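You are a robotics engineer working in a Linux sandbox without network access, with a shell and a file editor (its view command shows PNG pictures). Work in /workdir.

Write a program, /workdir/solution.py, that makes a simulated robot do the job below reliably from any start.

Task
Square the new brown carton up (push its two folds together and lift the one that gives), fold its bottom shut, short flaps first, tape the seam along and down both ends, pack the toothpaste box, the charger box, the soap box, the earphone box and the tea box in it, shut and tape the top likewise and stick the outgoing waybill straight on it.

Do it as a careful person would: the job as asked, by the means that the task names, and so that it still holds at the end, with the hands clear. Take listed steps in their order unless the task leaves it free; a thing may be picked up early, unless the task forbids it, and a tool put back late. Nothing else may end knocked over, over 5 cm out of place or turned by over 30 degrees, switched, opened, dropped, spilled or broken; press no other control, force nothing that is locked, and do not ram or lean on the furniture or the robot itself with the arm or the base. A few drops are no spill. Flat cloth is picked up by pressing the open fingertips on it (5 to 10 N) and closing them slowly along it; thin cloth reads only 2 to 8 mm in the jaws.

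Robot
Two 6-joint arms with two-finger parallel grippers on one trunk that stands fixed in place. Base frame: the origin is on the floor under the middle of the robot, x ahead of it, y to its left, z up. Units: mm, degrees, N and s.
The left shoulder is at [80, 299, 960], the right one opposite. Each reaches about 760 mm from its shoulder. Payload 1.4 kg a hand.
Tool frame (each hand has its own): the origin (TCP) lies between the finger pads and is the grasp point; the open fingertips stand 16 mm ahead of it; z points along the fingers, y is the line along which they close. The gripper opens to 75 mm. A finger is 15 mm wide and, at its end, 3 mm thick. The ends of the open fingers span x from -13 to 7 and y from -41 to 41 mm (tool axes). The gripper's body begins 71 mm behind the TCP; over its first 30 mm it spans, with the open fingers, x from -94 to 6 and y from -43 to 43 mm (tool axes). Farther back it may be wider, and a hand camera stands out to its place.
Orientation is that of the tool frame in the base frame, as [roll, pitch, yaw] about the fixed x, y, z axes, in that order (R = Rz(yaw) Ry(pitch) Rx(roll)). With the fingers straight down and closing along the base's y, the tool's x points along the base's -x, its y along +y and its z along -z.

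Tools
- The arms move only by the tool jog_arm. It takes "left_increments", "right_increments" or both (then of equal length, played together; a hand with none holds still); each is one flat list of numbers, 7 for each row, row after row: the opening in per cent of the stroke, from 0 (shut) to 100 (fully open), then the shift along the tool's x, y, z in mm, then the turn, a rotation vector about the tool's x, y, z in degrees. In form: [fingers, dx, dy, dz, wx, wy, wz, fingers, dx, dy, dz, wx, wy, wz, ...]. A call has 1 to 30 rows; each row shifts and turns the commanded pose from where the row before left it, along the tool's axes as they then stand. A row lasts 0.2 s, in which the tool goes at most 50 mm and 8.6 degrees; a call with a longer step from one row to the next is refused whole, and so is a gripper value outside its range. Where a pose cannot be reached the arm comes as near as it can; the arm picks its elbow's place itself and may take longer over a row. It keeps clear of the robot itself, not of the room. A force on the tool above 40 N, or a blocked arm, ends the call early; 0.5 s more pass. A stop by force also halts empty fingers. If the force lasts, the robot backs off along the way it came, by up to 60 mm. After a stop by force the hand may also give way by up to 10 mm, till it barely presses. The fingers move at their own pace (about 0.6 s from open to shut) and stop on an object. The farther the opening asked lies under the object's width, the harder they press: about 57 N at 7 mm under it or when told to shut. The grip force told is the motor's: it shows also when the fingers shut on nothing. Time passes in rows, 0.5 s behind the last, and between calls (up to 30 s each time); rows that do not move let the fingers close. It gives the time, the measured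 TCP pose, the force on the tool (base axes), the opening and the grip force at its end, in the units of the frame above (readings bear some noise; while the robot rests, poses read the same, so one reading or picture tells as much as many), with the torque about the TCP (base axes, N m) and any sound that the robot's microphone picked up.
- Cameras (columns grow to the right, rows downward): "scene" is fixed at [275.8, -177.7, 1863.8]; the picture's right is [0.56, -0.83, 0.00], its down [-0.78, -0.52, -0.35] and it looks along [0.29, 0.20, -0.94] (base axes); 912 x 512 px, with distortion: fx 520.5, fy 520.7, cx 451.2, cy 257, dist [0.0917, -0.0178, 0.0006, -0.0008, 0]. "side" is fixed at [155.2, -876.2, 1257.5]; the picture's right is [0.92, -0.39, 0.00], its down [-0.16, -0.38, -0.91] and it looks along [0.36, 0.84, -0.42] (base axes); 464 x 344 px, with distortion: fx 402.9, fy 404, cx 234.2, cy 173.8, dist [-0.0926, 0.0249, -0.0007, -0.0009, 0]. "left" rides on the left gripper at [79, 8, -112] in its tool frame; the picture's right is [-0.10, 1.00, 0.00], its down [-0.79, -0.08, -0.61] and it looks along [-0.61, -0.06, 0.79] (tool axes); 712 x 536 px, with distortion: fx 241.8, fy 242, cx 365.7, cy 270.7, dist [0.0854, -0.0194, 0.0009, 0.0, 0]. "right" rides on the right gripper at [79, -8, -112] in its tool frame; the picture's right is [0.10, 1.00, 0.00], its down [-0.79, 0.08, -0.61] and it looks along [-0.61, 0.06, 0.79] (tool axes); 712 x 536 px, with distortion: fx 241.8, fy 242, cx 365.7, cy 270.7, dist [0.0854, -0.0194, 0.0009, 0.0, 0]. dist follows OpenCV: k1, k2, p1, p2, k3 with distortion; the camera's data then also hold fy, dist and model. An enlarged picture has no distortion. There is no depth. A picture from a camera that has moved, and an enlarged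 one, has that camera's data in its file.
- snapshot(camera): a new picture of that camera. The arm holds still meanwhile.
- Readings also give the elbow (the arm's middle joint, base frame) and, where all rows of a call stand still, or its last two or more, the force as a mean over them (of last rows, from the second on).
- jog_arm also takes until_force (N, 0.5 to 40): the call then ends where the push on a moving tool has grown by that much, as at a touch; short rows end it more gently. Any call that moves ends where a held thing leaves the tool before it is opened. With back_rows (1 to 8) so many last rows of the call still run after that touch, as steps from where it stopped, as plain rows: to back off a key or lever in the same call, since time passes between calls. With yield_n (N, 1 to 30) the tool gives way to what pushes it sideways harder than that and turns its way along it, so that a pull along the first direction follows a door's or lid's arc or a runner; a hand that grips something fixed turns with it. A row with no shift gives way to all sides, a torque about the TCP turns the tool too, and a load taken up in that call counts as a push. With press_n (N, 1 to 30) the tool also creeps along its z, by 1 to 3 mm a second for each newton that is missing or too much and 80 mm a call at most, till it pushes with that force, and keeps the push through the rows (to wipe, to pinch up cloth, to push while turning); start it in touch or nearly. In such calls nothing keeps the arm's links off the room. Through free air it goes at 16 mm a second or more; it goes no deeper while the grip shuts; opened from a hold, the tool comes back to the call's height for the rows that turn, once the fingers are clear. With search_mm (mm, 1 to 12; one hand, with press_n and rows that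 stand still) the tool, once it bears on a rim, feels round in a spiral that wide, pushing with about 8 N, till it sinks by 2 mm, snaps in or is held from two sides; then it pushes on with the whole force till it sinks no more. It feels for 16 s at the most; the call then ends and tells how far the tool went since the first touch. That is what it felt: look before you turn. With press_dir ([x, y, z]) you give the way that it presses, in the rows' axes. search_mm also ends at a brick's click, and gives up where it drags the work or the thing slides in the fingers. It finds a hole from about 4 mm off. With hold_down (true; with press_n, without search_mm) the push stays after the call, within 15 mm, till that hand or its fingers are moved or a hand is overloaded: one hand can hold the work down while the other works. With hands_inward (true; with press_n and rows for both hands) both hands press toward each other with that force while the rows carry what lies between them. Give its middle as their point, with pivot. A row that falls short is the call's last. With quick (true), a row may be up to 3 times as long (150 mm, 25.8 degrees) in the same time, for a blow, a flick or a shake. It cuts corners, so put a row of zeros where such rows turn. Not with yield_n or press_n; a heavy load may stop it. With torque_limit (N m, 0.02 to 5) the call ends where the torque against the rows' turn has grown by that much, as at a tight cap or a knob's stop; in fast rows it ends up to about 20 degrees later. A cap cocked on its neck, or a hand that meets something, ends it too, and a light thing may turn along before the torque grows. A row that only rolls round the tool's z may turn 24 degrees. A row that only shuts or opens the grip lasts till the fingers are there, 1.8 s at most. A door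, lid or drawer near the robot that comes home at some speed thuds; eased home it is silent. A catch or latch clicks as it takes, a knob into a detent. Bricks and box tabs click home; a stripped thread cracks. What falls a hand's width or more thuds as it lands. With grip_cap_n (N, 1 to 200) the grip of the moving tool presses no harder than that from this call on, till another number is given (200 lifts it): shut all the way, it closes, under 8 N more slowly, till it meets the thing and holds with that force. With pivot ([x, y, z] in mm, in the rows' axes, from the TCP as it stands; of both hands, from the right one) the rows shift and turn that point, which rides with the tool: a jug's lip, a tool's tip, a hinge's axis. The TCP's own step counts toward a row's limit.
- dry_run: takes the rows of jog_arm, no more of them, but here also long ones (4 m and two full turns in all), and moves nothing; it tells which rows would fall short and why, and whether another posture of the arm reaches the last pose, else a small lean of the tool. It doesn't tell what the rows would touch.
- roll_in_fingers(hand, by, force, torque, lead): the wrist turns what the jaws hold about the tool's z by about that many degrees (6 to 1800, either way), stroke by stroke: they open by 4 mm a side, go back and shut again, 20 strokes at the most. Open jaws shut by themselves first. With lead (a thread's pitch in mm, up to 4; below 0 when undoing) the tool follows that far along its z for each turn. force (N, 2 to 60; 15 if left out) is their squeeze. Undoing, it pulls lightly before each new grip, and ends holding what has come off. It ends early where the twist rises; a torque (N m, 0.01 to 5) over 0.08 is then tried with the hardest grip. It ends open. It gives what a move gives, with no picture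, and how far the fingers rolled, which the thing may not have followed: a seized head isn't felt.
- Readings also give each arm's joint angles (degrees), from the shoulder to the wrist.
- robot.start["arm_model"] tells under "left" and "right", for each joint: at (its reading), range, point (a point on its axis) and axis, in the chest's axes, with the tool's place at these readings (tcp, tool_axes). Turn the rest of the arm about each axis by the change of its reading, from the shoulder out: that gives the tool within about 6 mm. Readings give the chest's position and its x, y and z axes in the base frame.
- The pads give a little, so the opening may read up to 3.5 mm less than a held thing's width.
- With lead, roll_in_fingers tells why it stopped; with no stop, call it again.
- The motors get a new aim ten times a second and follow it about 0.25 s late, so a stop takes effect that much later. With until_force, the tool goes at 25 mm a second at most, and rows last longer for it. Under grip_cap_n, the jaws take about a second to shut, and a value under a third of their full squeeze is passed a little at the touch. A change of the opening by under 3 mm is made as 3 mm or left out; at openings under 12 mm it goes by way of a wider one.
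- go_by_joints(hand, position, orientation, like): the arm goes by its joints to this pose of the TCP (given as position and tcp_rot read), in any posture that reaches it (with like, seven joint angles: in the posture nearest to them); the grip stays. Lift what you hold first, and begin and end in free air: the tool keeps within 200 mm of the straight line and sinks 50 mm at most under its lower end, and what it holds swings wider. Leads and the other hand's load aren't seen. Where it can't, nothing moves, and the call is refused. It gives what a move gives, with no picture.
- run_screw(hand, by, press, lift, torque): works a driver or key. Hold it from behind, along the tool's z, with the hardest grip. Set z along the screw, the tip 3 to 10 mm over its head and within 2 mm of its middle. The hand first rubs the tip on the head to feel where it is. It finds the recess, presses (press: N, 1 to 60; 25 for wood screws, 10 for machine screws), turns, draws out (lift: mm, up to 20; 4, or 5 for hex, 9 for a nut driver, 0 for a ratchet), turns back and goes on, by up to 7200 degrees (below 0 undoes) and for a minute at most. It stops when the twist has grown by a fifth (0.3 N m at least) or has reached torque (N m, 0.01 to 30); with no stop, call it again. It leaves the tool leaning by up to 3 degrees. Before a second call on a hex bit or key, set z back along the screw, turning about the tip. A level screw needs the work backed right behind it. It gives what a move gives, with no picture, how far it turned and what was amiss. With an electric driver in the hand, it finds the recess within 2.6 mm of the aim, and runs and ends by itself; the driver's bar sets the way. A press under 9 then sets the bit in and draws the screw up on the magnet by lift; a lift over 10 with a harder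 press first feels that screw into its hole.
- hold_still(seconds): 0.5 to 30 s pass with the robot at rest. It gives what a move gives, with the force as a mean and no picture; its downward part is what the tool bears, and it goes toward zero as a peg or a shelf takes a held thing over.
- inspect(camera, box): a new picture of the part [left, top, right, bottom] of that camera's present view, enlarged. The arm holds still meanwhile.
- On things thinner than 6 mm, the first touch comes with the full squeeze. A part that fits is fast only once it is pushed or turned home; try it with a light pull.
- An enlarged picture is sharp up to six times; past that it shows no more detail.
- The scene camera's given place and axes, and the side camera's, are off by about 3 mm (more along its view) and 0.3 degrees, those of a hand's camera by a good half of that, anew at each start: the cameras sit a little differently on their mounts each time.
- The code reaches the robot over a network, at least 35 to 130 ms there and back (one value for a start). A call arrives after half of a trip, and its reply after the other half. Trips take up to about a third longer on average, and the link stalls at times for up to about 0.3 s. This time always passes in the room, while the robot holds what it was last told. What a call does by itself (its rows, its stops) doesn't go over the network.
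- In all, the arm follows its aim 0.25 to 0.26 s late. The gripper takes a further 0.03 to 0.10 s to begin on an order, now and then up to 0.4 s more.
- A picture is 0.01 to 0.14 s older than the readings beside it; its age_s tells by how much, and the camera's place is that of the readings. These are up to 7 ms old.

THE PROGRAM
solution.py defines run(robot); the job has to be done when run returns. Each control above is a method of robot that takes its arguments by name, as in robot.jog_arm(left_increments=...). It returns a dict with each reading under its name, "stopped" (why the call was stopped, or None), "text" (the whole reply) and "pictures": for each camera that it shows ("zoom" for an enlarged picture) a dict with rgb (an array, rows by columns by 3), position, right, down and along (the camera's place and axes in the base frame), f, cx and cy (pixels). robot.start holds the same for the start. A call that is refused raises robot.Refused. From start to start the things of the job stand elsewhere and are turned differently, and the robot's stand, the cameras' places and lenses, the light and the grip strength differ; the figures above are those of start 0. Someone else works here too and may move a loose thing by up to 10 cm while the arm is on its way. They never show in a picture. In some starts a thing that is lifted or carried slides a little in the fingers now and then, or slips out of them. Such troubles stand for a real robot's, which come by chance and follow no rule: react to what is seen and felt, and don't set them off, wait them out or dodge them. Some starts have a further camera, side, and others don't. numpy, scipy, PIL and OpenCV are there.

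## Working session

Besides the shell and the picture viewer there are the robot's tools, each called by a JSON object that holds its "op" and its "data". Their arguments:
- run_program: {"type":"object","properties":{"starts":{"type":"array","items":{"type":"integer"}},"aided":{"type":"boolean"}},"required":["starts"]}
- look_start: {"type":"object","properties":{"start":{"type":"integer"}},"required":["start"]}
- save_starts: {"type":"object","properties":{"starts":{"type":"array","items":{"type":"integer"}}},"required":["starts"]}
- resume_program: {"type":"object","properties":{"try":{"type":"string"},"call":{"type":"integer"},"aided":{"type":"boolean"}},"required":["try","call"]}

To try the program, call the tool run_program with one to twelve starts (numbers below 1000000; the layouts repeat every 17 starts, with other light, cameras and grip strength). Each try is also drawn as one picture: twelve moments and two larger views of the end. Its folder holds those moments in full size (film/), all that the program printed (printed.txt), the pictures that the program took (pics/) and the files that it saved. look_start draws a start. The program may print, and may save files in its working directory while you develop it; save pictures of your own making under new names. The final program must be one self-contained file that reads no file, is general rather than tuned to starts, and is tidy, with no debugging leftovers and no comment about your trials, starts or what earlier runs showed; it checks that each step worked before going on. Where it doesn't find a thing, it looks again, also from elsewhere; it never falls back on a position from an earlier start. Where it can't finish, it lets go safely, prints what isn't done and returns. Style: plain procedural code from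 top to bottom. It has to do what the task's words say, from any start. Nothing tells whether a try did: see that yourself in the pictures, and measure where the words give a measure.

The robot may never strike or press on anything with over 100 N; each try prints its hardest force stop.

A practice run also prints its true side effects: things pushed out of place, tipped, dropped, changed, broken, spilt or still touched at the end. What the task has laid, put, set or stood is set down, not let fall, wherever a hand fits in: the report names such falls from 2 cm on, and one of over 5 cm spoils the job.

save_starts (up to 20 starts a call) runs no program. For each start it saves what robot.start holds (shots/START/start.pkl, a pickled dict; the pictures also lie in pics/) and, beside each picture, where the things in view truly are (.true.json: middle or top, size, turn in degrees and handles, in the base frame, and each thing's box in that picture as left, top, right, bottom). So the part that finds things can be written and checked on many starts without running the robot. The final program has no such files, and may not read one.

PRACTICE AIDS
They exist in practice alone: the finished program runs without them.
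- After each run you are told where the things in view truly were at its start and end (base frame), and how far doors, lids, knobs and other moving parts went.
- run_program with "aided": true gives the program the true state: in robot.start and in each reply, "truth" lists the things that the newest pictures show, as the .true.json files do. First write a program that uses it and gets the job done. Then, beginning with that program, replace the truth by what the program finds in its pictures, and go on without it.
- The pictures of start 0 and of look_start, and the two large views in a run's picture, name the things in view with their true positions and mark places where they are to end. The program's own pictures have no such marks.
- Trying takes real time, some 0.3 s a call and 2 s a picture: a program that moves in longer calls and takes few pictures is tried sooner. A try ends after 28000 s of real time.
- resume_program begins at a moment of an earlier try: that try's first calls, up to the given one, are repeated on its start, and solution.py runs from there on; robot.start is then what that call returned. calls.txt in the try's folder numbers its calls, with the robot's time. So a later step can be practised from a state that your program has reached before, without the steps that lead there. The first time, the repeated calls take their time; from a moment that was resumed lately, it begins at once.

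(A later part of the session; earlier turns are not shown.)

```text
truly, parts that move: new brown carton back bottom flap turns from 90 (shut) to 0 (open) degrees: 0 at the start, -10.7 to 90.4 on the way, 90 at the end; new brown carton front bottom flap turns from 90 (shut) to 0 (open) degrees: 0 at the start, -0.5 to 90.4 on the way, 90 at the end; new brown carton right bottom flap turns from 90 (shut) to 0 (open) degrees: -0 at the start, -0 to 147.9 on the way, 89.7 at the end; new brown carton left bottom flap turns from 90 (shut) to 0 (open) degrees: 0 at the start, -0.1 to 150.2 on the way, 89.7 at the end; new brown carton back wall turns from 90 (shut) to 0 (open) degrees: 178 at the start, 45 to 178 on the way, 91.1 at the end; new brown carton right wall turns from 90 (shut) to 0 (open) degrees: 2 at the start, 2 to 135 on the way, 88.9 at the end; new brown carton left wall turns from 90 (shut) to 0 (open) degrees: 2 at the start, 2 to 135 on the way, 88.9 at the end; new brown carton left top flap turns from 90 (shut) to 0 (open) degrees: 0 at the start, 0 to 138.7 on the way, 90 at the end
Done.

start 226: the program crashed; ended at 68 s after 48 calls; force stops 0; side effects: none; picture: runs/146_start226/film.png
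truly, at the start (base frame, mm): new brown carton middle [350.0, 60.0, 752.0], turned -90.0 degrees; toothpaste box middle [250.0, 403.0, 767.0], turned -106.0 degrees; new brown carton inside top [305.0, 60.0, 828.0], turned -90.0 degrees; charger box middle [538.0, 76.0, 767.0], turned -22.0 degrees; soap box middle [374.0, 387.0, 765.0], turned 83.0 degrees; earphone box middle [506.0, 279.0, 764.0], turned 173.0 degrees; tea box middle [236.0, 237.0, 770.0], turned -86.0 degrees; outgoing waybill middle [340.0, -455.0, 825.0], turned -90.0 degrees; new brown carton back bottom flap middle [261.0, -90.0, 761.0], turned to 0.0 degrees (shut 90.0, open 0.0); new brown carton front bottom flap middle [261.0, 60.0, 752.0], turned to 0.0 degrees (shut 90.0, open 0.0); new brown carton back wall middle [350.0, -90.0, 761.0], turned to 178.0 degrees (shut 90.0, open 0.0); new brown carton left bottom flap middle [265.0, 95.0, 758.0], turned to 0.0 degrees (shut 90.0, open 0.0); new brown carton right bottom flap middle [265.0, -125.0, 754.0], turned to -0.0 degrees (shut 90.0, open 0.0); new brown carton left wall middle [350.0, 95.0, 758.0], turned to 2.0 degrees (shut 90.0, open 0.0); new brown carton right wall middle [350.0, -125.0, 754.0], turned to 2.0 degrees (shut 90.0, open 0.0); new brown carton back top flap middle [439.0, -90.0, 761.0], turned to 0.0 degrees (shut 90.0, open 0.0)
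truly, at the end (base frame, mm): new brown carton middle [350.0, 60.0, 752.0], turned -90.0 degrees; toothpaste box middle [250.0, 403.0, 767.0], turned -106.0 degrees; new brown carton inside top [305.0, 60.0, 828.0], turned -90.0 degrees; charger box middle [538.0, 76.0, 767.0], turned -22.0 degrees; soap box middle [374.0, 387.0, 765.0], turned 83.0 degrees; earphone box middle [506.0, 279.0, 764.0], turned 173.0 degrees; tea box middle [236.0, 237.0, 770.0], turned -86.0 degrees; outgoing waybill middle [340.0, -455.0, 825.0], turned -90.0 degrees; door lever middle [39.0, 522.0, 1021.0], turned to -0.0 degrees (shut 0.0, open 40.0); blue tape gun middle [384.0, -306.0, 779.0], turned 10.0 degrees; new brown carton right bottom flap middle [265.0, -125.0, 754.0], turned to -0.0 degrees (shut 90.0, open 0.0); label feeder middle [376.0, -455.0, 787.0], turned -90.0 degrees; new brown carton left bottom flap middle [265.0, 95.0, 758.0], turned to 0.0 degrees (shut 90.0, open 0.0); new brown carton back bottom flap middle [261.0, -90.0, 761.0], turned to 0.0 degrees (shut 90.0, open 0.0); new brown carton right wall middle [350.0, -125.0, 754.0], turned to 2.0 degrees (shut 90.0, open 0.0); new brown carton left wall middle [350.0, 95.0, 758.0], turned to 2.0 degrees (shut 90.0, open 0.0)
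truly, parts that move: new brown carton back bottom flap turns from 90 (shut) to 0 (open) degrees: 0 at the start, 0 to 0 on the way, 0 at the end; new brown carton front bottom flap turns from 90 (shut) to 0 (open) degrees: 0 at the start, 0 to 0 on the way, 0 at the end; new brown carton back wall turns from 90 (shut) to 0 (open) degrees: 178 at the start, 178 to 178 on the way, 178 at the end; new brown carton left bottom flap turns from 90 (shut) to 0 (open) degrees: 0 at the start, 0 to 0 on the way, 0 at the end; new brown carton right bottom flap turns from 90 (shut) to 0 (open) degrees: -0 at the start, -0 to -0 on the way, -0 at the end; new brown carton left wall turns from 90 (shut) to 0 (open) degrees: 2 at the start, 2 to 2 on the way, 2 at the end; new brown carton right wall turns from 90 (shut) to 0 (open) degrees: 2 at the start, 2 to 2 on the way, 2 at the end; new brown carton back top flap turns from 90 (shut) to 0 (open) degrees: 0 at the start, 0 to 0 on the way, 0 at the end
Traceback (most recent call last):
  File "solution.py", line 2481, in run
    attempt(*step)
    ~~~~~~~^^^^^^^
  File "solution.py", line 2436, in attempt
    step(*arguments)
    ~~~~^^^^^^^^^^^^
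  File "solution.py", line 1212, in survey
    STATE['carton'] = flat_carton(*calibrate(close, spot))
                                   ~~~~~~~~~^^^^^^^^^^^^^
  File "solution.py", line 1130, in calibrate
    seen = [carton_outline(view, flat_carton(*spot), 45) for view in views]
            ~~~~~~~~~~~~~~^^^^^^^^^^^^^^^^^^^^^^^^^^^^^^
  File "solution.py", line 876, in carton_outline
    return outline(view, tint(view)[0] - tint(view)[1] > 0.28, is_brown(view) & (expected & beside_arms(view) > 0))
                         ~~~~^^^^^^
  File "solution.py", line 786, in tint
    STATE['table colour'][view['camera']] = np.median(seen[alike[np.argmax(alike.sum(1))]], 0)
                                                                 ~~~~~~~~~^^^^^^^^^^^^^^
ValueError: attempt to get argmax of an empty sequence

start 227: the program ran to its end; ended at 1751 s after 1155 calls; force stops 0; side effects: none; picture: runs/146_start227/film.png
truly, at the start (base frame, mm): new brown carton middle [407.0, 63.0, 752.0], turned -73.0 degrees; toothpaste box middle [563.0, 280.0, 767.0], turned -107.0 degrees; new brown carton inside top [364.0, 50.0, 828.0], turned -73.0 degrees; charger box middle [656.0, 434.0, 767.0], turned 131.0 degrees; soap box middle [689.0, 286.0, 765.0], turned 119.0 degrees; earphone box middle [406.0, 430.0, 764.0], turned 159.0 degrees; tea box middle [399.0, 265.0, 770.0], turned -89.0 degrees; outgoing waybill middle [353.0, -494.0, 825.0], turned -83.0 degrees; new brown carton front bottom flap middle [322.0, 37.0, 752.0], turned to 0.0 degrees (shut 90.0, open 0.0); new brown carton left bottom flap middle [315.0, 72.0, 758.0], turned to 0.0 degrees (shut 90.0, open 0.0); new brown carton back bottom flap middle [365.0, -106.0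, 761.0], turned to 0.0 degrees (shut 90.0, open 0.0); new brown carton left wall middle [397.0, 96.0, 758.0], turned to 2.0 degrees (shut 90.0, open 0.0); new brown carton right bottom flap middle [379.0, -139.0, 754.0], turned to -0.0 degrees (shut 90.0, open 0.0); new brown carton back wall middle [450.0, -81.0, 761.0], turned to 178.0 degrees (shut 90.0, open 0.0); new brown carton left top flap middle [478.0, 121.0, 758.0], turned to 0.0 degrees (shut 90.0, open 0.0); new brown carton right wall middle [460.0, -114.0, 754.0], turned to 2.0 degrees (shut 90.0, open 0.0)
truly, at the end (base frame, mm): new brown carton middle [480.0, -19.0, 802.0], turned -135.0 degrees; toothpaste box middle [434.0, -4.0, 774.0], turned 47.0 degrees; new brown carton inside top [425.0, 35.0, 758.0], turned -135.0 degrees; charger box middle [416.0, 70.0, 773.0], turned -132.0 degrees; soap box middle [356.0, 9.0, 772.0], turned 46.0 degrees; earphone box middle [361.0, 17.0, 801.0], turned -134.0 degrees; tea box middle [433.0, 1.0, 811.0], turned -134.0 degrees; outgoing waybill middle [450.0, 7.0, 855.0], turned -45.0 degrees; door lever middle [139.0, 522.0, 1021.0], turned to -0.0 degrees (shut 0.0, open 40.0); new brown carton back wall middle [370.0, 89.0, 802.0], turned to 90.3 degrees (shut 90.0, open 0.0); new brown carton back top flap middle [397.0, 62.0, 853.0], turned to 89.7 degrees (shut 90.0, open 0.0); label feeder middle [388.0, -490.0, 787.0], turned -83.0 degrees; new brown carton right wall middle [346.0, -45.0, 802.0], turned to 89.7 degrees (shut 90.0, open 0.0); new brown carton right top flap middle [373.0, -18.0, 849.0], turned to 90.0 degrees (shut 90.0, open 0.0); blue tape gun middle [476.0, -328.0, 779.0], turned -3.0 degrees; new brown carton left top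 flap middle [477.0, 87.0, 849.0], turned to 90.0 degrees (shut 90.0, open 0.0)
truly, parts that move: new brown carton front bottom flap turns from 90 (shut) to 0 (open) degrees: 0 at the start, 0 to 90.3 on the way, 90 at the end; new brown carton left bottom flap turns from 90 (shut) to 0 (open) degrees: 0 at the start, -0.9 to 149.7 on the way, 89.7 at the end; new brown carton back bottom flap turns from 90 (shut) to 0 (open) degrees: 0 at the start, -11 to 90.3 on the way, 90 at the end; new brown carton left wall turns from 90 (shut) to 0 (open) degrees: 2 at the start, 2 to 107.8 on the way, 89.7 at the end; new brown carton right bottom flap turns from 90 (shut) to 0 (open) degrees: -0 at the start, -0.5 to 148.8 on the way, 89.7 at the end; new brown carton back wall turns from 90 (shut) to 0 (open) degrees: 178 at the start, 45 to 178 on the way, 90.3 at the end; new brown carton left top flap turns from 90 (shut) to 0 (open) degrees: 0 at the start, -1.5 to 150.5 on the way, 90 at the end; new brown carton right wall turns from 90 (shut) to 0 (open) degrees: 2 at the start, 2 to 135 on the way, 89.7 at the end
Done.

start 228: the program ran to its end; ended at 1648 s after 1035 calls; force stops 0; side effects: none; picture: runs/146_start228/film.png
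truly, at the start (base frame, mm): new brown carton middle [351.0, 118.0, 752.0], turned -98.0 degrees; toothpaste box middle [257.0, 386.0, 767.0], turned 73.0 degrees; new brown carton inside top [307.0, 124.0, 828.0], turned -98.0 degrees; charger box middle [368.0, 294.0, 767.0], turned 155.0 degrees; soap box middle [396.0, 424.0, 765.0], turned -115.0 degrees; earphone box middle [592.0, 277.0, 764.0], turned -49.0 degrees; tea box middle [546.0, 425.0, 770.0], turned 71.0 degrees; outgoing waybill middle [471.0, -422.0, 825.0], turned -103.0 degrees; new brown carton back bottom flap middle [242.0, -18.0, 761.0], turned to 0.0 degrees (shut 90.0, open 0.0); new brown carton back wall middle [330.0, -31.0, 761.0], turned to 178.0 degrees (shut 90.0, open 0.0); new brown carton right bottom flap middle [241.0, -53.0, 754.0], turned to -0.0 degrees (shut 90.0, open 0.0); new brown carton right wall middle [325.0, -66.0, 754.0], turned to 2.0 degrees (shut 90.0, open 0.0); new brown carton back top flap middle [418.0, -43.0, 761.0], turned to 0.0 degrees (shut 90.0, open 0.0); new brown carton front bottom flap middle [263.0, 130.0, 752.0], turned to 0.0 degrees (shut 90.0, open 0.0); new brown carton left bottom flap middle [272.0, 165.0, 758.0], turned to 0.0 degrees (shut 90.0, open 0.0); new brown carton left wall middle [356.0, 153.0, 758.0], turned to 2.0 degrees (shut 90.0, open 0.0)
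truly, at the end (base frame, mm): new brown carton middle [474.0, -10.0, 802.0], turned -133.0 degrees; toothpaste box middle [430.0, 3.0, 774.0], turned -134.0 degrees; new brown carton inside top [418.0, 43.0, 758.0], turned -133.0 degrees; charger box middle [406.0, 73.0, 773.0], turned -130.0 degrees; soap box middle [350.0, 11.0, 772.0], turned 48.0 degrees; earphone box middle [354.0, 22.0, 801.0], turned -132.0 degrees; tea box middle [426.0, 7.0, 811.0], turned -134.0 degrees; outgoing waybill middle [445.0, 15.0, 855.0], turned -43.0 degrees; blue tape gun middle [370.0, -249.0, 779.0], turned 6.0 degrees; door lever middle [39.0, 572.0, 1021.0], turned to -0.0 degrees (shut 0.0, open 40.0); new brown carton back wall middle [358.0, 91.0, 802.0], turned to 92.6 degrees (shut 90.0, open 0.0); new brown carton back top flap middle [386.0, 65.0, 853.0], turned to 89.7 degrees (shut 90.0, open 0.0); new brown carton right wall middle [339.0, -41.0, 802.0], turned to 87.4 degrees (shut 90.0, open 0.0); new brown carton right top flap middle [365.0, -12.0, 849.0], turned to 90.0 degrees (shut 90.0, open 0.0); new brown carton left top flap middle [468.0, 93.0, 848.0], turned to 91.3 degrees (shut 90.0, open 0.0); new brown carton back bottom flap middle [386.0, 65.0, 752.0], turned to 90.0 degrees (shut 90.0, open 0.0)
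truly, parts that move: new brown carton back bottom flap turns from 90 (shut) to 0 (open) degrees: 0 at the start, -12.1 to 90.4 on the way, 90 at the end; new brown carton back wall turns from 90 (shut) to 0 (open) degrees: 178 at the start, 45 to 178 on the way, 92.6 at the end; new brown carton right bottom flap turns from 90 (shut) to 0 (open) degrees: -0 at the start, -0 to 142.7 on the way, 89.7 at the end; new brown carton right wall turns from 90 (shut) to 0 (open) degrees: 2 at the start, 2 to 135 on the way, 87.4 at the end; new brown carton back top flap turns from 90 (shut) to 0 (open) degrees: 0 at the start, -5.5 to 90.4 on the way, 89.7 at the end; new brown carton front bottom flap turns from 90 (shut) to 0 (open) degrees: 0 at the start, -0.1 to 90.4 on the way, 90 at the end; new brown carton left bottom flap turns from 90 (shut) to 0 (open) degrees: 0 at the start, 0 to 150.3 on the way, 89.7 at the end; new brown carton left wall turns from 90 (shut) to 0 (open) degrees: 2 at the start, 2 to 109.6 on the way, 87.4 at the end
Done.

start 229: the program ran to its end; ended at 1605 s after 992 calls; force stops 0; side effects: none; picture: runs/146_start229/film.png
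truly, at the start (base frame, mm): new brown carton middle [366.0, 127.0, 752.0], turned -100.0 degrees; toothpaste box middle [290.0, 407.0, 767.0], turned 110.0 degrees; new brown carton inside top [322.0, 135.0, 829.0], turned -100.0 degrees; charger box middle [393.0, 397.0, 767.0], turned -82.0 degrees; soap box middle [471.0, 513.0, 765.0], turned 105.0 degrees; earphone box middle [586.0, 466.0, 764.0], turned 48.0 degrees; tea box middle [513.0, 292.0, 770.0], turned 4.0 degrees; outgoing waybill middle [274.0, -367.0, 825.0], turned -85.0 degrees; new brown carton back bottom flap middle [252.0, -5.0, 761.0], turned to 0.0 degrees (shut 90.0, open 0.0); new brown carton back wall middle [339.0, -20.0, 761.0], turned to 178.0 degrees (shut 90.0, open 0.0); new brown carton right bottom flap middle [249.0, -40.0, 754.0], turned to -0.0 degrees (shut 90.0, open 0.0); new brown carton right wall middle [333.0, -55.0, 754.0], turned to 2.0 degrees (shut 90.0, open 0.0); new brown carton front bottom flap middle [278.0, 143.0, 752.0], turned to -0.0 degrees (shut 90.0, open 0.0); new brown carton left bottom flap middle [288.0, 177.0, 758.0], turned to 0.0 degrees (shut 90.0, open 0.0); new brown carton back top flap middle [426.0, -36.0, 761.0], turned to 0.0 degrees (shut 90.0, open 0.0); new brown carton left wall middle [372.0, 162.0, 758.0], turned to 2.0 degrees (shut 90.0, open 0.0)
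truly, at the end (base frame, mm): new brown carton middle [487.0, -6.0, 802.0], turned -126.0 degrees; toothpaste box middle [440.0, 2.0, 774.0], turned -125.0 degrees; new brown carton inside top [425.0, 39.0, 758.0], turned -126.0 degrees; charger box middle [407.0, 70.0, 773.0], turned 58.0 degrees; soap box middle [362.0, 3.0, 772.0], turned -125.0 degrees; earphone box middle [363.0, 10.0, 801.0], turned -125.0 degrees; tea box middle [435.0, 2.0, 811.0], turned -126.0 degrees; outgoing waybill middle [454.0, 16.0, 855.0], turned -36.0 degrees; label feeder middle [310.0, -363.0, 787.0], turned -85.0 degrees; new brown carton back wall middle [362.0, 83.0, 802.0], turned to 90.4 degrees (shut 90.0, open 0.0); new brown carton back top flap middle [393.0, 61.0, 853.0], turned to 89.6 degrees (shut 90.0, open 0.0); door lever middle [39.0, 622.0, 1021.0], turned to -0.0 degrees (shut 0.0, open 40.0); new brown carton right wall middle [359.0, -52.0, 802.0], turned to 89.6 degrees (shut 90.0, open 0.0); blue tape gun middle [444.0, -220.0, 779.0], turned -1.0 degrees; new brown carton right top flap middle [381.0, -21.0, 849.0], turned to 90.0 degrees (shut 90.0, open 0.0); new brown carton left top flap middle [468.0, 98.0, 849.0], turned to 90.1 degrees (shut 90.0, open 0.0)
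truly, parts that move: new brown carton back bottom flap turns from 90 (shut) to 0 (open) degrees: 0 at the start, -11.2 to 90.4 on the way, 90 at the end; new brown carton back wall turns from 90 (shut) to 0 (open) degrees: 178 at the start, 45 to 178 on the way, 90.4 at the end; new brown carton right bottom flap turns from 90 (shut) to 0 (open) degrees: -0 at the start, -0.2 to 143.8 on the way, 89.7 at the end; new brown carton right wall turns from 90 (shut) to 0 (open) degrees: 2 at the start, 2 to 135 on the way, 89.6 at the end; new brown carton front bottom flap turns from 90 (shut) to 0 (open) degrees: -0 at the start, -0.7 to 90.4 on the way, 90 at the end; new brown carton left bottom flap turns from 90 (shut) to 0 (open) degrees: 0 at the start, 0 to 150.8 on the way, 89.7 at the end; new brown carton back top flap turns from 90 (shut) to 0 (open) degrees: 0 at the start, -1.3 to 90.3 on the way, 89.6 at the end; new brown carton left wall turns from 90 (shut) to 0 (open) degrees: 2 at the start, 2 to 105.3 on the way, 89.6 at the end
Done.

start 230: the program ran to its end; ended at 1693 s after 1094 calls; force stops 0; side effects: none; picture: runs/146_start230/film.png
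truly, at the start (base frame, mm): new brown carton middle [302.0, 110.0, 752.0], turned -77.0 degrees; toothpaste box middle [207.0, 385.0, 767.0], turned 70.0 degrees; new brown carton inside top [259.0, 100.0, 828.0], turned -77.0 degrees; charger box middle [523.0, 171.0, 767.0], turned -101.0 degrees; soap box middle [308.0, 459.0, 765.0], turned -104.0 degrees; earphone box middle [311.0, 332.0, 764.0], turned 179.0 degrees; tea box middle [420.0, 348.0, 770.0], turned 105.0 degrees; outgoing waybill middle [217.0, -445.0, 825.0], turned -86.0 degrees; new brown carton back wall middle [335.0, -36.0, 761.0], turned to 178.0 degrees (shut 90.0, open 0.0); new brown carton back bottom flap middle [249.0, -56.0, 761.0], turned to 0.0 degrees (shut 90.0, open 0.0); new brown carton right bottom flap middle [260.0, -89.0, 754.0], turned to -0.0 degrees (shut 90.0, open 0.0); new brown carton front bottom flap middle [216.0, 90.0, 752.0], turned to 0.0 degrees (shut 90.0, open 0.0); new brown carton back top flap middle [422.0, -17.0, 761.0], turned to 0.0 degrees (shut 90.0, open 0.0); new brown carton left bottom flap middle [212.0, 126.0, 758.0], turned to 0.0 degrees (shut 90.0, open 0.0); new brown carton left wall middle [295.0, 144.0, 758.0], turned to 2.0 degrees (shut 90.0, open 0.0); new brown carton front top flap middle [389.0, 130.0, 752.0], turned to 0.0 degrees (shut 90.0, open 0.0)
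truly, at the end (base frame, mm): new brown carton middle [478.0, -10.0, 802.0], turned -132.0 degrees; toothpaste box middle [427.0, -3.0, 774.0], turned -133.0 degrees; new brown carton inside top [421.0, 41.0, 758.0], turned -132.0 degrees; charger box middle [403.0, 75.0, 773.0], turned -127.0 degrees; soap box middle [353.0, 12.0, 772.0], turned 49.0 degrees; earphone box middle [354.0, 20.0, 801.0], turned -131.0 degrees; tea box middle [426.0, 6.0, 811.0], turned -132.0 degrees; outgoing waybill middle [445.0, 11.0, 855.0], turned -42.0 degrees; label feeder middle [253.0, -442.0, 787.0], turned -86.0 degrees; blue tape gun middle [333.0, -269.0, 779.0], turned 1.0 degrees; new brown carton back wall middle [360.0, 88.0, 802.0], turned to 92.5 degrees (shut 90.0, open 0.0); new brown carton back top flap middle [388.0, 63.0, 853.0], turned to 89.7 degrees (shut 90.0, open 0.0); new brown carton right wall middle [344.0, -44.0, 802.0], turned to 87.5 degrees (shut 90.0, open 0.0); new brown carton right top flap middle [369.0, -15.0, 849.0], turned to 90.0 degrees (shut 90.0, open 0.0); new brown carton left top flap middle [470.0, 92.0, 849.0], turned to 90.0 degrees (shut 90.0, open 0.0); new brown carton back bottom flap middle [388.0, 63.0, 752.0], turned to 90.0 degrees (shut 90.0, open 0.0)
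truly, parts that move: new brown carton back wall turns from 90 (shut) to 0 (open) degrees: 178 at the start, 45 to 178 on the way, 92.5 at the end; new brown carton back bottom flap turns from 90 (shut) to 0 (open) degrees: 0 at the start, -12.3 to 90.4 on the way, 90 at the end; new brown carton right bottom flap turns from 90 (shut) to 0 (open) degrees: -0 at the start, -0.4 to 143.6 on the way, 89.7 at the end; new brown carton front bottom flap turns from 90 (shut) to 0 (open) degrees: 0 at the start, 0 to 90.4 on the way, 90 at the end; new brown carton back top flap turns from 90 (shut) to 0 (open) degrees: 0 at the start, -1.4 to 90.3 on the way, 89.7 at the end; new brown carton left bottom flap turns from 90 (shut) to 0 (open) degrees: 0 at the start, -0.3 to 149.7 on the way, 89.7 at the end; new brown carton left wall turns from 90 (shut) to 0 (open) degrees: 2 at the start, 2 to 109.3 on the way, 87.5 at the end; new brown carton front top flap turns from 90 (shut) to 0 (open) degrees: 0 at the start, -11 to 90.3 on the way, 90.3 at the end
Done.

start 231: the program ran to its end; ended at 1847 s after 1202 calls; force stops 0; side effects: none; picture: runs/146_start231/film.png
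truly, at the start (base frame, mm): new brown carton middle [478.0, 118.0, 752.0], turned -89.0 degrees; toothpaste box middle [331.0, 329.0, 767.0], turned -89.0 degrees; new brown carton inside top [433.0, 118.0, 828.0], turned -89.0 degrees; charger box middle [673.0, 205.0, 767.0], turned 64.0 degrees; soap box middle [715.0, 365.0, 765.0], turned 126.0 degrees; earphone box middle [451.0, 366.0, 764.0], turned -98.0 degrees; tea box middle [541.0, 412.0, 770.0], turned -83.0 degrees; outgoing waybill middle [457.0, -440.0, 825.0], turned -91.0 degrees; new brown carton back bottom flap middle [391.0, -33.0, 761.0], turned to 0.0 degrees (shut 90.0, open 0.0); new brown carton right bottom flap middle [395.0, -68.0, 754.0], turned to -0.0 degrees (shut 90.0, open 0.0); new brown carton left bottom flap middle [392.0, 152.0, 758.0], turned to 0.0 degrees (shut 90.0, open 0.0); new brown carton front bottom flap middle [389.0, 117.0, 752.0], turned to 0.0 degrees (shut 90.0, open 0.0); new brown carton back wall middle [480.0, -31.0, 761.0], turned to 178.0 degrees (shut 90.0, open 0.0); new brown carton right wall middle [480.0, -67.0, 754.0], turned to 2.0 degrees (shut 90.0, open 0.0); new brown carton left wall middle [477.0, 154.0, 758.0], turned to 2.0 degrees (shut 90.0, open 0.0); new brown carton back top flap middle [568.0, -30.0, 761.0], turned to 0.0 degrees (shut 90.0, open 0.0)
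truly, at the end (base frame, mm): new brown carton middle [487.0, -13.0, 802.0], turned -126.0 degrees; toothpaste box middle [437.0, -9.0, 774.0], turned -127.0 degrees; new brown carton inside top [425.0, 33.0, 758.0], turned -126.0 degrees; charger box middle [403.0, 66.0, 773.0], turned 67.0 degrees; soap box middle [360.0, -8.0, 772.0], turned 56.0 degrees; earphone box middle [362.0, 4.0, 801.0], turned 54.0 degrees; tea box middle [438.0, -1.0, 811.0], turned 52.0 degrees; outgoing waybill middle [454.0, 9.0, 855.0], turned -36.0 degrees; door lever middle [139.0, 572.0, 1021.0], turned to -0.0 degrees (shut 0.0, open 40.0); new brown carton right wall middle [357.0, -59.0, 802.0], turned to 88.1 degrees (shut 90.0, open 0.0); new brown carton back wall middle [361.0, 75.0, 802.0], turned to 91.9 degrees (shut 90.0, open 0.0); new brown carton back top flap middle [391.0, 52.0, 853.0], turned to 89.7 degrees (shut 90.0, open 0.0); new brown carton right top flap middle [379.0, -28.0, 849.0], turned to 90.0 degrees (shut 90.0, open 0.0); blue tape gun middle [479.0, -271.0, 779.0], turned 8.0 degrees; new brown carton left top flap middle [468.0, 90.0, 849.0], turned to 90.8 degrees (shut 90.0, open 0.0); label feeder middle [494.0, -441.0, 787.0], turned -91.0 degrees
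truly, parts that move: new brown carton back bottom flap turns from 90 (shut) to 0 (open) degrees: 0 at the start, -10.4 to 90.4 on the way, 90 at the end; new brown carton right bottom flap turns from 90 (shut) to 0 (open) degrees: -0 at the start, -0 to 145.5 on the way, 89.7 at the end; new brown carton left bottom flap turns from 90 (shut) to 0 (open) degrees: 0 at the start, 0 to 150.1 on the way, 89.7 at the end; new brown carton front bottom flap turns from 90 (shut) to 0 (open) degrees: 0 at the start, 0 to 90.4 on the way, 90 at the end; new brown carton back wall turns from 90 (shut) to 0 (open) degrees: 178 at the start, 45 to 178 on the way, 91.9 at the end; new brown carton right wall turns from 90 (shut) to 0 (open) degrees: 2 at the start, 2 to 135 on the way, 88.1 at the end; new brown carton left wall turns from 90 (shut) to 0 (open) degrees: 2 at the start, 2 to 108.8 on the way, 88.1 at the end; new brown carton back top flap turns from 90 (shut) to 0 (open) degrees: 0 at the start, -0.7 to 90.4 on the way, 89.7 at the end
Done.

start 232: the program ran to its end; ended at 1727 s after 1105 calls; force stops 0; side effects: none; picture: runs/146_start232/film.png
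truly, at the start (base frame, mm): new brown carton middle [408.0, 67.0, 752.0], turned -105.0 degrees; toothpaste box middle [276.0, 359.0, 767.0], turned 95.0 degrees; new brown carton inside top [365.0, 79.0, 828.0], turned -105.0 degrees; charger box middle [364.0, 342.0, 767.0], turned -57.0 degrees; soap box middle [567.0, 417.0, 765.0], turned -71.0 degrees; earphone box middle [491.0, 238.0, 764.0], turned 88.0 degrees; tea box middle [453.0, 465.0, 770.0], turned 150.0 degrees; outgoing waybill middle [359.0, -446.0, 825.0], turned -64.0 degrees; label feeder middle [391.0, -430.0, 787.0], turned -64.0 degrees; new brown carton left bottom flap middle [336.0, 123.0, 758.0], turned to 0.0 degrees (shut 90.0, open 0.0); blue tape gun middle [473.0, -258.0, 779.0], turned 1.0 degrees; new brown carton left wall middle [418.0, 101.0, 758.0], turned to 2.0 degrees (shut 90.0, open 0.0); new brown carton front bottom flap middle [323.0, 90.0, 752.0], turned to 0.0 degrees (shut 90.0, open 0.0); new brown carton left top flap middle [500.0, 79.0, 758.0], turned to 0.0 degrees (shut 90.0, open 0.0); new brown carton right wall middle [360.0, -112.0, 754.0], turned to 2.0 degrees (shut 90.0, open 0.0); folded orange t-shirt middle [448.0, -633.0, 781.0], turned -89.0 degrees
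truly, at the end (base frame, mm): new brown carton middle [535.0, 55.0, 802.0], turned -124.0 degrees; toothpaste box middle [489.0, 62.0, 774.0], turned -123.0 degrees; new brown carton inside top [472.0, 98.0, 758.0], turned -124.0 degrees; charger box middle [456.0, 132.0, 773.0], turned -122.0 degrees; soap box middle [409.0, 60.0, 772.0], turned 57.0 degrees; earphone box middle [412.0, 70.0, 801.0], turned 55.0 degrees; tea box middle [486.0, 69.0, 811.0], turned -124.0 degrees; outgoing waybill middle [501.0, 77.0, 855.0], turned -34.0 degrees; door lever middle [89.0, 572.0, 1021.0], turned to -0.0 degrees (shut 0.0, open 40.0); label feeder middle [391.0, -430.0, 787.0], turned -64.0 degrees; new brown carton back wall middle [407.0, 140.0, 802.0], turned to 90.5 degrees (shut 90.0, open 0.0); new brown carton back top flap middle [439.0, 119.0, 854.0], turned to 89.3 degrees (shut 90.0, open 0.0); new brown carton left top flap middle [513.0, 158.0, 848.0], turned to 91.4 degrees (shut 90.0, open 0.0); blue tape gun middle [466.0, -252.0, 779.0], turned 0.0 degrees; new brown carton right top flap middle [430.0, 37.0, 849.0], turned to 90.0 degrees (shut 90.0, open 0.0); new brown carton back bottom flap middle [439.0, 119.0, 752.0], turned to 90.0 degrees (shut 90.0, open 0.0)
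truly, parts that move: new brown carton left bottom flap turns from 90 (shut) to 0 (open) degrees: 0 at the start, 0 to 149.8 on the way, 89.7 at the end; new brown carton left wall turns from 90 (shut) to 0 (open) degrees: 2 at the start, 2 to 106.1 on the way, 89.5 at the end; new brown carton front bottom flap turns from 90 (shut) to 0 (open) degrees: 0 at the start, 0 to 90.4 on the way, 90 at the end; new brown carton left top flap turns from 90 (shut) to 0 (open) degrees: 0 at the start, 0 to 151.1 on the way, 91.4 at the end; new brown carton right wall turns from 90 (shut) to 0 (open) degrees: 2 at the start, 2 to 135 on the way, 89.5 at the end; door lever turns from 0 (shut) to 40 (open) degrees: -0 at the start, -0 to -0 on the way, -0 at the end; new brown carton right top flap turns from 90 (shut) to 0 (open) degrees: -0 at the start, -0.3 to 99.7 on the way, 90 at the end; new brown carton right bottom flap turns from 90 (shut) to 0 (open) degrees: -0 at the start, -0 to 147.2 on the way, 89.7 at the end
Done.

start 233: the program ran to its end; ended at 1794 s after 1176 calls; force stops 0; side effects: none; picture: runs/146_start233/film.png
truly, at the start (base frame, mm): new brown carton middle [400.0, 10.0, 752.0], turned -90.0 degrees; toothpaste box middle [410.0, 199.0, 767.0], turned -15.0 degrees; new brown carton inside top [355.0, 10.0, 828.0], turned -90.0 degrees; charger box middle [437.0, 389.0, 767.0], turned -44.0 degrees; soap box middle [403.0, 290.0, 765.0], turned 5.0 degrees; earphone box middle [576.0, 178.0, 764.0], turned 97.0 degrees; tea box middle [312.0, 344.0, 770.0], turned -112.0 degrees; outgoing waybill middle [390.0, -505.0, 825.0], turned -90.0 degrees; new brown carton back bottom flap middle [311.0, -140.0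, 761.0], turned to 0.0 degrees (shut 90.0, open 0.0); new brown carton back wall middle [400.0, -140.0, 761.0], turned to 178.0 degrees (shut 90.0, open 0.0); new brown carton right bottom flap middle [315.0, -175.0, 754.0], turned to -0.0 degrees (shut 90.0, open 0.0); new brown carton front bottom flap middle [311.0, 10.0, 752.0], turned to 0.0 degrees (shut 90.0, open 0.0); new brown carton right wall middle [400.0, -175.0, 754.0], turned to 2.0 degrees (shut 90.0, open 0.0); new brown carton left bottom flap middle [315.0, 45.0, 758.0], turned to 0.0 degrees (shut 90.0, open 0.0); new brown carton left wall middle [400.0, 45.0, 758.0], turned to 2.0 degrees (shut 90.0, open 0.0); new brown carton back top flap middle [489.0, -140.0, 761.0], turned to 0.0 degrees (shut 90.0, open 0.0)
truly, at the end (base frame, mm): new brown carton middle [481.0, -18.0, 802.0], turned -129.0 degrees; toothpaste box middle [437.0, -8.0, 774.0], turned -127.0 degrees; new brown carton inside top [422.0, 31.0, 758.0], turned -129.0 degrees; charger box middle [410.0, 62.0, 773.0], turned 55.0 degrees; soap box middle [355.0, -3.0, 772.0], turned -129.0 degrees; earphone box middle [362.0, 7.0, 801.0], turned 52.0 degrees; tea box middle [434.0, -4.0, 811.0], turned -128.0 degrees; outgoing waybill middle [450.0, 7.0, 855.0], turned -39.0 degrees; door lever middle [89.0, 472.0, 1021.0], turned to -0.0 degrees (shut 0.0, open 40.0); new brown carton back wall middle [363.0, 80.0, 802.0], turned to 89.8 degrees (shut 90.0, open 0.0); blue tape gun middle [437.0, -360.0, 779.0], turned 9.0 degrees; new brown carton back top flap middle [392.0, 56.0, 853.0], turned to 89.6 degrees (shut 90.0, open 0.0); new brown carton right wall middle [351.0, -55.0, 802.0], turned to 90.2 degrees (shut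 90.0, open 0.0); new brown carton right top flap middle [375.0, -26.0, 849.0], turned to 90.0 degrees (shut 90.0, open 0.0); label feeder middle [426.0, -505.0, 787.0], turned -90.0 degrees; new brown carton left top flap middle [468.0, 88.0, 849.0], turned to 90.9 degrees (shut 90.0, open 0.0)
truly, parts that move: new brown carton back bottom flap turns from 90 (shut) to 0 (open) degrees: 0 at the start, -10.1 to 90.4 on the way, 90 at the end; new brown carton back wall turns from 90 (shut) to 0 (open) degrees: 178 at the start, 45 to 178 on the way, 89.8 at the end; new brown carton right bottom flap turns from 90 (shut) to 0 (open) degrees: -0 at the start, -0.3 to 141.2 on the way, 89.7 at the end; new brown carton front bottom flap turns from 90 (shut) to 0 (open) degrees: 0 at the start, 0 to 90.4 on the way, 90 at the end; new brown carton right wall turns from 90 (shut) to 0 (open) degrees: 2 at the start, 2 to 135 on the way, 90.2 at the end; new brown carton left bottom flap turns from 90 (shut) to 0 (open) degrees: 0 at the start, -0.4 to 150.2 on the way, 89.7 at the end; new brown carton left wall turns from 90 (shut) to 0 (open) degrees: 2 at the start, 2 to 108.2 on the way, 90.2 at the end; new brown carton back top flap turns from 90 (shut) to 0 (open) degrees: 0 at the start, -5.4 to 90.3 on the way, 89.6 at the end
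Done.

start 234: the program ran to its end; ended at 1732 s after 1100 calls; force stops 1, the hardest at 40 N; side effects: none; picture: runs/146_start234/film.png
truly, at the start (base frame, mm): new brown carton middle [381.0, 122.0, 752.0], turned -77.0 degrees; toothpaste box middle [364.0, 427.0, 767.0], turned -64.0 degrees; new brown carton inside top [338.0, 112.0, 828.0], turned -77.0 degrees; charger box middle [571.0, 468.0, 767.0], turned -26.0 degrees; soap box middle [629.0, 335.0, 765.0], turned -42.0 degrees; earphone box middle [556.0, 224.0, 764.0], turned 77.0 degrees; tea box middle [671.0, 159.0, 770.0], turned -74.0 degrees; outgoing waybill middle [379.0, -427.0, 825.0], turned -78.0 degrees; new brown carton back bottom flap middle [329.0, -44.0, 761.0], turned to 0.0 degrees (shut 90.0, open 0.0); new brown carton right bottom flap middle [341.0, -77.0, 754.0], turned to -0.0 degrees (shut 90.0, open 0.0); new brown carton front bottom flap middle [295.0, 102.0, 752.0], turned to 0.0 degrees (shut 90.0, open 0.0); new brown carton left bottom flap middle [291.0, 137.0, 758.0], turned to 0.0 degrees (shut 90.0, open 0.0); new brown carton back wall middle [415.0, -24.0, 761.0], turned to 178.0 degrees (shut 90.0, open 0.0); new brown carton right wall middle [423.0, -58.0, 754.0], turned to 2.0 degrees (shut 90.0, open 0.0); new brown carton left wall middle [373.0, 156.0, 758.0], turned to 2.0 degrees (shut 90.0, open 0.0); new brown carton left top flap middle [456.0, 176.0, 758.0], turned to 0.0 degrees (shut 90.0, open 0.0)
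truly, at the end (base frame, mm): new brown carton middle [475.0, -17.0, 802.0], turned -130.0 degrees; toothpaste box middle [425.0, -10.0, 774.0], turned 51.0 degrees; new brown carton inside top [416.0, 32.0, 758.0], turned -130.0 degrees; charger box middle [401.0, 66.0, 773.0], turned 53.0 degrees; soap box middle [350.0, 1.0, 772.0], turned -130.0 degrees; earphone box middle [352.0, 10.0, 801.0], turned 50.0 degrees; tea box middle [421.0, -4.0, 811.0], turned 50.0 degrees; outgoing waybill middle [443.0, 7.0, 855.0], turned -39.0 degrees; door lever middle [139.0, 572.0, 1021.0], turned to -0.0 degrees (shut 0.0, open 40.0); new brown carton back wall middle [355.0, 79.0, 802.0], turned to 91.4 degrees (shut 90.0, open 0.0); new brown carton back top flap middle [384.0, 55.0, 853.0], turned to 89.7 degrees (shut 90.0, open 0.0); label feeder middle [415.0, -419.0, 787.0], turned -78.0 degrees; new brown carton right wall middle [343.0, -55.0, 802.0], turned to 88.6 degrees (shut 90.0, open 0.0); new brown carton right top flap middle [367.0, -25.0, 849.0], turned to 90.0 degrees (shut 90.0, open 0.0); new brown carton left top flap middle [463.0, 87.0, 849.0], turned to 90.1 degrees (shut 90.0, open 0.0); new brown carton left wall middle [486.0, 117.0, 802.0], turned to 88.6 degrees (shut 90.0, open 0.0)
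truly, parts that move: new brown carton back bottom flap turns from 90 (shut) to 0 (open) degrees: 0 at the start, -9.9 to 90.3 on the way, 90 at the end; new brown carton right bottom flap turns from 90 (shut) to 0 (open) degrees: -0 at the start, -0.1 to 144.5 on the way, 89.7 at the end; new brown carton front bottom flap turns from 90 (shut) to 0 (open) degrees: 0 at the start, 0 to 90.3 on the way, 90 at the end; new brown carton left bottom flap turns from 90 (shut) to 0 (open) degrees: 0 at the start, 0 to 150.4 on the way, 89.7 at the end; new brown carton back wall turns from 90 (shut) to 0 (open) degrees: 178 at the start, 45 to 178 on the way, 91.4 at the end; new brown carton right wall turns from 90 (shut) to 0 (open) degrees: 2 at the start, 2 to 135 on the way, 88.6 at the end; new brown carton left wall turns from 90 (shut) to 0 (open) degrees: 2 at the start, 2 to 113.4 on the way, 88.6 at the end; new brown carton left top flap turns from 90 (shut) to 0 (open) degrees: 0 at the start, 0 to 150.7 on the way, 90.1 at the end
Done.
```

```bash
cd /workdir && ls runs/146_start226/pics | grep png | head -40; tail -5 runs/146_start226/calls.txt; grep -n "" src/e_find.py | sed -n 195,370p
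```

```text
000_left.png
000_right.png
000_scene.png
000_side.png
003_scene.png
004_zoom.png
008_left.png
011_left.png
015_left.png
018_left.png
022_left.png
026_left.png
029_left.png
034_right.png
038_right.png
041_right.png
045_right.png
049_right.png
052_right.png
056_right.png
44 62.4 s snapshot
45 64.0 s jog_arm
46 65.1 s hold_still
47 65.2 s snapshot
48 67.8 s jog_arm
195:    shown = weights.sum(0).reshape(-1, 12).mean(1)
196:    for nudges, across in zip(NUDGES, (2.4, 1.6, 1.2)):
197:        tries = T @ nudges
198:        sides = [(points + s * across * outward) @ tries[:, :3, :3].transpose(0, 2, 1) + tries[:, None, :3, 3] for s in (-1, 1)]
199:        edges = np.zeros(sides[0].shape[:2])
200:        for view, weight in zip(views, weights):
201:            if weight.mean() > 0.05:
202:                inside, outside = (sample(view, tint(view).transpose(1, 2, 0), side) for side in sides)
203:                edges += np.tanh(np.linalg.norm((inside - outside) * [6, 6, 2.5], axis=2)) * weight
204:        scores = np.sqrt(edges.reshape(len(tries), -1, 12).mean(2) * shown).mean(1) ** 2 / (shown.mean() + 0.05) ** 1.6
205:        T = tries[np.argmax(scores)]
206:    return scores.max(), T
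207:
208:
209:def search(name, views, middle, reach, yaws):
210:    """The pose at which a thing's colours and edges are seen best, and how well."""
211:    matches = colour_matches(name, views, middle, reach, yaws)
212:    found = [(colour, *sharpen(SHAPES[name], T, views)) for colour, T in matches if colour >= 0.6 * matches[0][0]]
213:    colour, edges, T = max(found, key=lambda match: match[0] * match[1] ** 2)
214:    STATE['parts'] = colour, edges
215:    return np.sqrt(colour * edges), T
216:
217:
218:def printed(part, points):
219:    """How much ink lies on a box's top at these points: its name in two rows, and a stripe along one edge."""
220:    _, upper, lower = part['ink']
221:    x, y = 2 * np.abs(points[..., 0]), points[..., 1] / part['size'][1]
222:    return 0.7 * ((x < upper) & (np.abs(y - 0.16) < 0.16) | (x < lower) & (np.abs(y + 0.19) < 0.07)) + (y < -0.39)
223:
224:
225:def match_print(name, view, T, reach, turns, step):
226:    """How well a box's print is seen at best within reach of T, and at which pose."""
227:    part = SHAPES[name][0]
228:    span = int(np.hypot(*part['size'][:2]) / 2 / step) + 1
229:    shifts, inner, outer = (step * np.arange(-n, n + 1) for n in (int(reach / step), span, int(reach / step) + span))
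230:    points = grid(T @ shift(z=part['size'][2]), outer, outer)
231:    red, blue, light = sample(view, tint(view).transpose(1, 2, 0), points).transpose(2, 0, 1)
232:    strokes = cv2.morphologyEx(part['ink'][0] * (light + (red + blue) / 3), cv2.MORPH_TOPHAT, disc(int(7 / step)))
233:    shown = (unhidden(view, points) > 0.003) & vacant(points, name, -6)
234:    image = shown * cv2.GaussianBlur(np.sqrt(strokes + 0.03), (0, 0), 1.8 / step)
235:    hue = shown * np.exp(-((red - part['colour'][0]) ** 2 + (blue - part['colour'][1]) ** 2) / 0.08)
236:    best = -1, T
237:    for turn in turns:
238:        local = grid(pose(np.zeros(3), rot(Z, -turn)), inner, inner)
239:        mask = covers(part, local, -1).astype('f4')
240:        ink = mask * cv2.GaussianBlur(printed(part, local).astype('f4'), (0, 0), 1.8 / step)
241:        sums = [cv2.matchTemplate(a.astype('f4'), b, cv2.TM_CCORR) / mask.sum() for a, b in (
242:            (shown, mask), (image, mask), (image ** 2, mask), (shown, ink), (shown, ink ** 2), (image, ink), (hue, mask))]
243:        seen, seen_square, inked, inked_square, both, hued = np.array(sums[1:]) / (sums[0] + 1e-3)
244:        scores = (both - seen * inked) / np.sqrt((seen_square - seen ** 2 + 0.0005) * (inked_square - inked ** 2 + 0.002))
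245:        scores *= np.clip(0.5 + 1.5 * hued, 0, 1) * np.sqrt(np.clip(sums[0] / 0.9, 0, 1))
246:        i, j = np.unravel_index(np.argmax(scores), scores.shape)
247:        if scores[i, j] > best[0]:
248:            best = scores[i, j], T @ pose([shifts[i], shifts[j], 0], rot(Z, turn))
249:    return best
250:
251:
252:def search_table(name, views):
253:    return search(name, views, (STATE['front'] + 270, 0), (300, 620), range(-90, 90, 12) if name in BOXES else range(-120, 121, 12))
254:
255:
256:def search_print(name, views):
257:    """Where on the boxes' side of the table a box's print is seen best. Unlike its colour, that shows in a shadow too."""
258:    middle = pose([STATE['front'] + 270, STATE['left'] - 330, TABLE])
259:    return max((match_print(name, view, middle, 330, range(0, 360, 8), 2.5) for view in views), key=lambda match: match[0])
260:
261:
262:def unknown_things(near):
263:    """What the arms keep clear of while they do not know what stands on the table."""
264:    return ROOM + [ANYTHING, block([near + 500, 0, TABLE], 0, [500, 3000, 560]),
265:                   block([500, 650, 1000], 0, [1500, 300, 1000]), block([100, 500, 1021], 0, [300, 110, 50])]
266:
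267:
268:def calibrate(views, spot):
269:    """Finds the errors of the arms and of the scene camera with which all views agree on the flat carton."""
270:    def gaps(values):
271:        STATE['scene error'], ARM['left']['errors'], ARM['right']['errors'] = np.split(values[3:], [6, 18])
272:        return ray_gaps(seen, panels(flat_carton(*values[:3])))
273:
274:    start = np.r_[spot, np.zeros(30)]
275:    leeway = np.r_[30, 30, 5, [3] * 3, [0.3] * 3, ([1.0] * 6 + [2.5] * 3 + [2, 2, 3]) * 2]
276:    seen = [carton_outline(view, flat_carton(*spot), 45) for view in views]
277:    values, left = fit(gaps, start, leeway, (25, 8, 3, 1.5))
278:    if np.median(np.abs(left)) > 3:
279:        fail('the cameras do not agree on where the carton lies')
280:    for hand in HANDS:
281:        ARM[hand]['aim'] = tool_pose(hand, ARM[hand]['q'])
282:    return values[:3]
283:
284:
285:def find_room(views):
286:    """Finds the table's front edge, the wall with the door on the left, and the card that stands behind the carton."""
287:    xs, ys = np.arange(100, 1100, 4), np.arange(-500, 700, 4)
288:    points = grid(shift(z=TABLE), xs, ys)
289:    bare = likeness(views, points, np.zeros(3)) > 0.3
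290:    front = xs[np.argmax(bare.sum(1) > 40)]
291:    left = ys[::-1][np.argmax(bare[(xs > front) & (xs < front + 600)].sum(0)[::-1] > 25)]
292:    STATE.update(front=front, left=left)
293:    STATE['walls'] = [block([500, left + 150, 1000], 0, [1500, 300, 1000]), block([front - 130, left, 1021], 0, [260, 120, 50])]
294:    x, y = STATE['carton']['pose'][:2, 3]
295:    solid = grow(grow(~bare & (points[..., 0] > x + 200) & (np.abs(points[..., 1] - y) < 420), -12), 12)
296:    foot = np.c_[xs[np.argmax(solid, 0)], ys][solid.any(0)]
297:    near, slope = np.median(foot[np.abs(foot[:, 1] - y) < 100, 0]), 0
298:    (near, slope), gaps = fit(lambda p: foot[:, 0] - p[0] - p[1] * (foot[:, 1] - y), [near, slope], [100, 0.3], (20, 6))
299:    foot = foot[np.abs(gaps) < 15]
300:    card = pose(np.r_[(foot[0] + foot[-1]) / 2, TABLE], rot(Z, -np.degrees(np.arctan(slope))) @ rot(Y, 30))
301:    STATE['walls'].append((xf(card, [50, 0, 170]), card[:3, :3], np.array([50, np.linalg.norm(foot[-1] - foot[0]) / 2 + 10, 170])))
302:
303:
304:def tour(hand, middle, blocks):
305:    """Pictures of the flat carton from postures that differ as much as they can."""
306:    poses, q = viewpoints(hand, middle, (280, 330, 400), blocks)
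307:    chosen = [int(np.argmax(margin(q)))]
308:    for _ in range(6):
309:        chosen.append(int(np.argmax(np.linalg.norm((q[:, None] - q[chosen]) * [2, 1.5, 1.5, 1, 1, 0.6], axis=2).min(1))))
310:    views = []
311:    for k in sorted(chosen, key=lambda k: q[k, 5]):
312:        travel(hand, poses[k], blocks)
313:        views.append(look(hand))
314:    return views
315:
316:
317:def look_from(hand, target, distances, blocks, choice=0):
318:    """A picture of the target from as straight above as the arm easily gets, or from a lesser choice of place."""
319:    poses, q = viewpoints(hand, target, distances, blocks)
320:    if len(poses) == 0:
321:        return []
322:    steep = -(poses[:, :3, :3] @ SIGHT)[:, 2]
323:    order = np.argsort(np.abs(q - ARM[hand]['q']).max(1) / 300 - steep - np.minimum(margin(q), 25) / 200)
324:    travel(hand, poses[order[7 * choice % len(order)]], blocks)
325:    return [look(hand)]
326:
327:
328:def look_round(views, blocks):
329:    """Adds pictures from the hands of those parts of the table that the arms hid from the scene camera."""
330:    points = grid(shift(z=TABLE + 35), STATE['front'] + np.arange(-20, 460, 10), np.arange(-540, STATE['left'] - 30, 10))
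331:    tried = np.zeros(points.shape[:2], bool)
332:    for _ in range(7):
333:        unseen = (np.max([unhidden(view, points) for view in views], 0) < 0.5) & ~tried
334:        depth = cv2.distanceTransform(np.pad(unseen, 1).astype('u1'), cv2.DIST_L2, 3)[1:-1, 1:-1]
335:        if depth.max() < 2.9:
336:            break
337:        target = points.reshape(-1, 3)[np.argmax(depth)]
338:        tried |= np.linalg.norm(points - target, axis=2) < 50
339:        views += look_from(HANDS[int(target[1] < 0)], target, (340, 290), blocks + [ANYTHING])
340:
341:
342:def survey():
343:    """Calibrates arms and cameras on the flat carton, and finds everything on the table."""
344:    for hand in HANDS:
345:        travel(hand, PARKED[hand], unknown_things(330), 100)
346:    for _ in range(3):
347:        whole = look('scene')
348:        spot = spot_flat_carton(whole)
349:        if spot is not None:
350:            break
351:    else:
352:        fail('the flat carton is not to be seen')
353:    blocks, middle = unknown_things(spot[0]), np.r_[spot[:2], TABLE]
354:    close, wide = [look('scene', middle, 240)], [whole]
355:    for hand in HANDS:
356:        close += tour(hand, middle, blocks)
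357:        travel(hand, PARKED[hand], blocks)
358:    STATE['carton'] = flat_carton(*calibrate(close, spot))
359:    find_room(wide + close)
360:    look_round(wide, ROOM + STATE['walls'])
361:    find_room(wide + close)
362:    scores = {}
363:    for name in sorted(SHAPES, key=lambda name: name == 'charger box'):
364:        scores[name], THINGS[name] = search_table(name, wide)
365:    debug('survey', *[round(score, 2) for score in scores.values()])
366:    for name in SHAPES:
367:        if scores[name] < 0.5:
368:            find_thing(name, HANDS[name not in BOXES])
369:    for hand in HANDS:
370:        park(hand)
```

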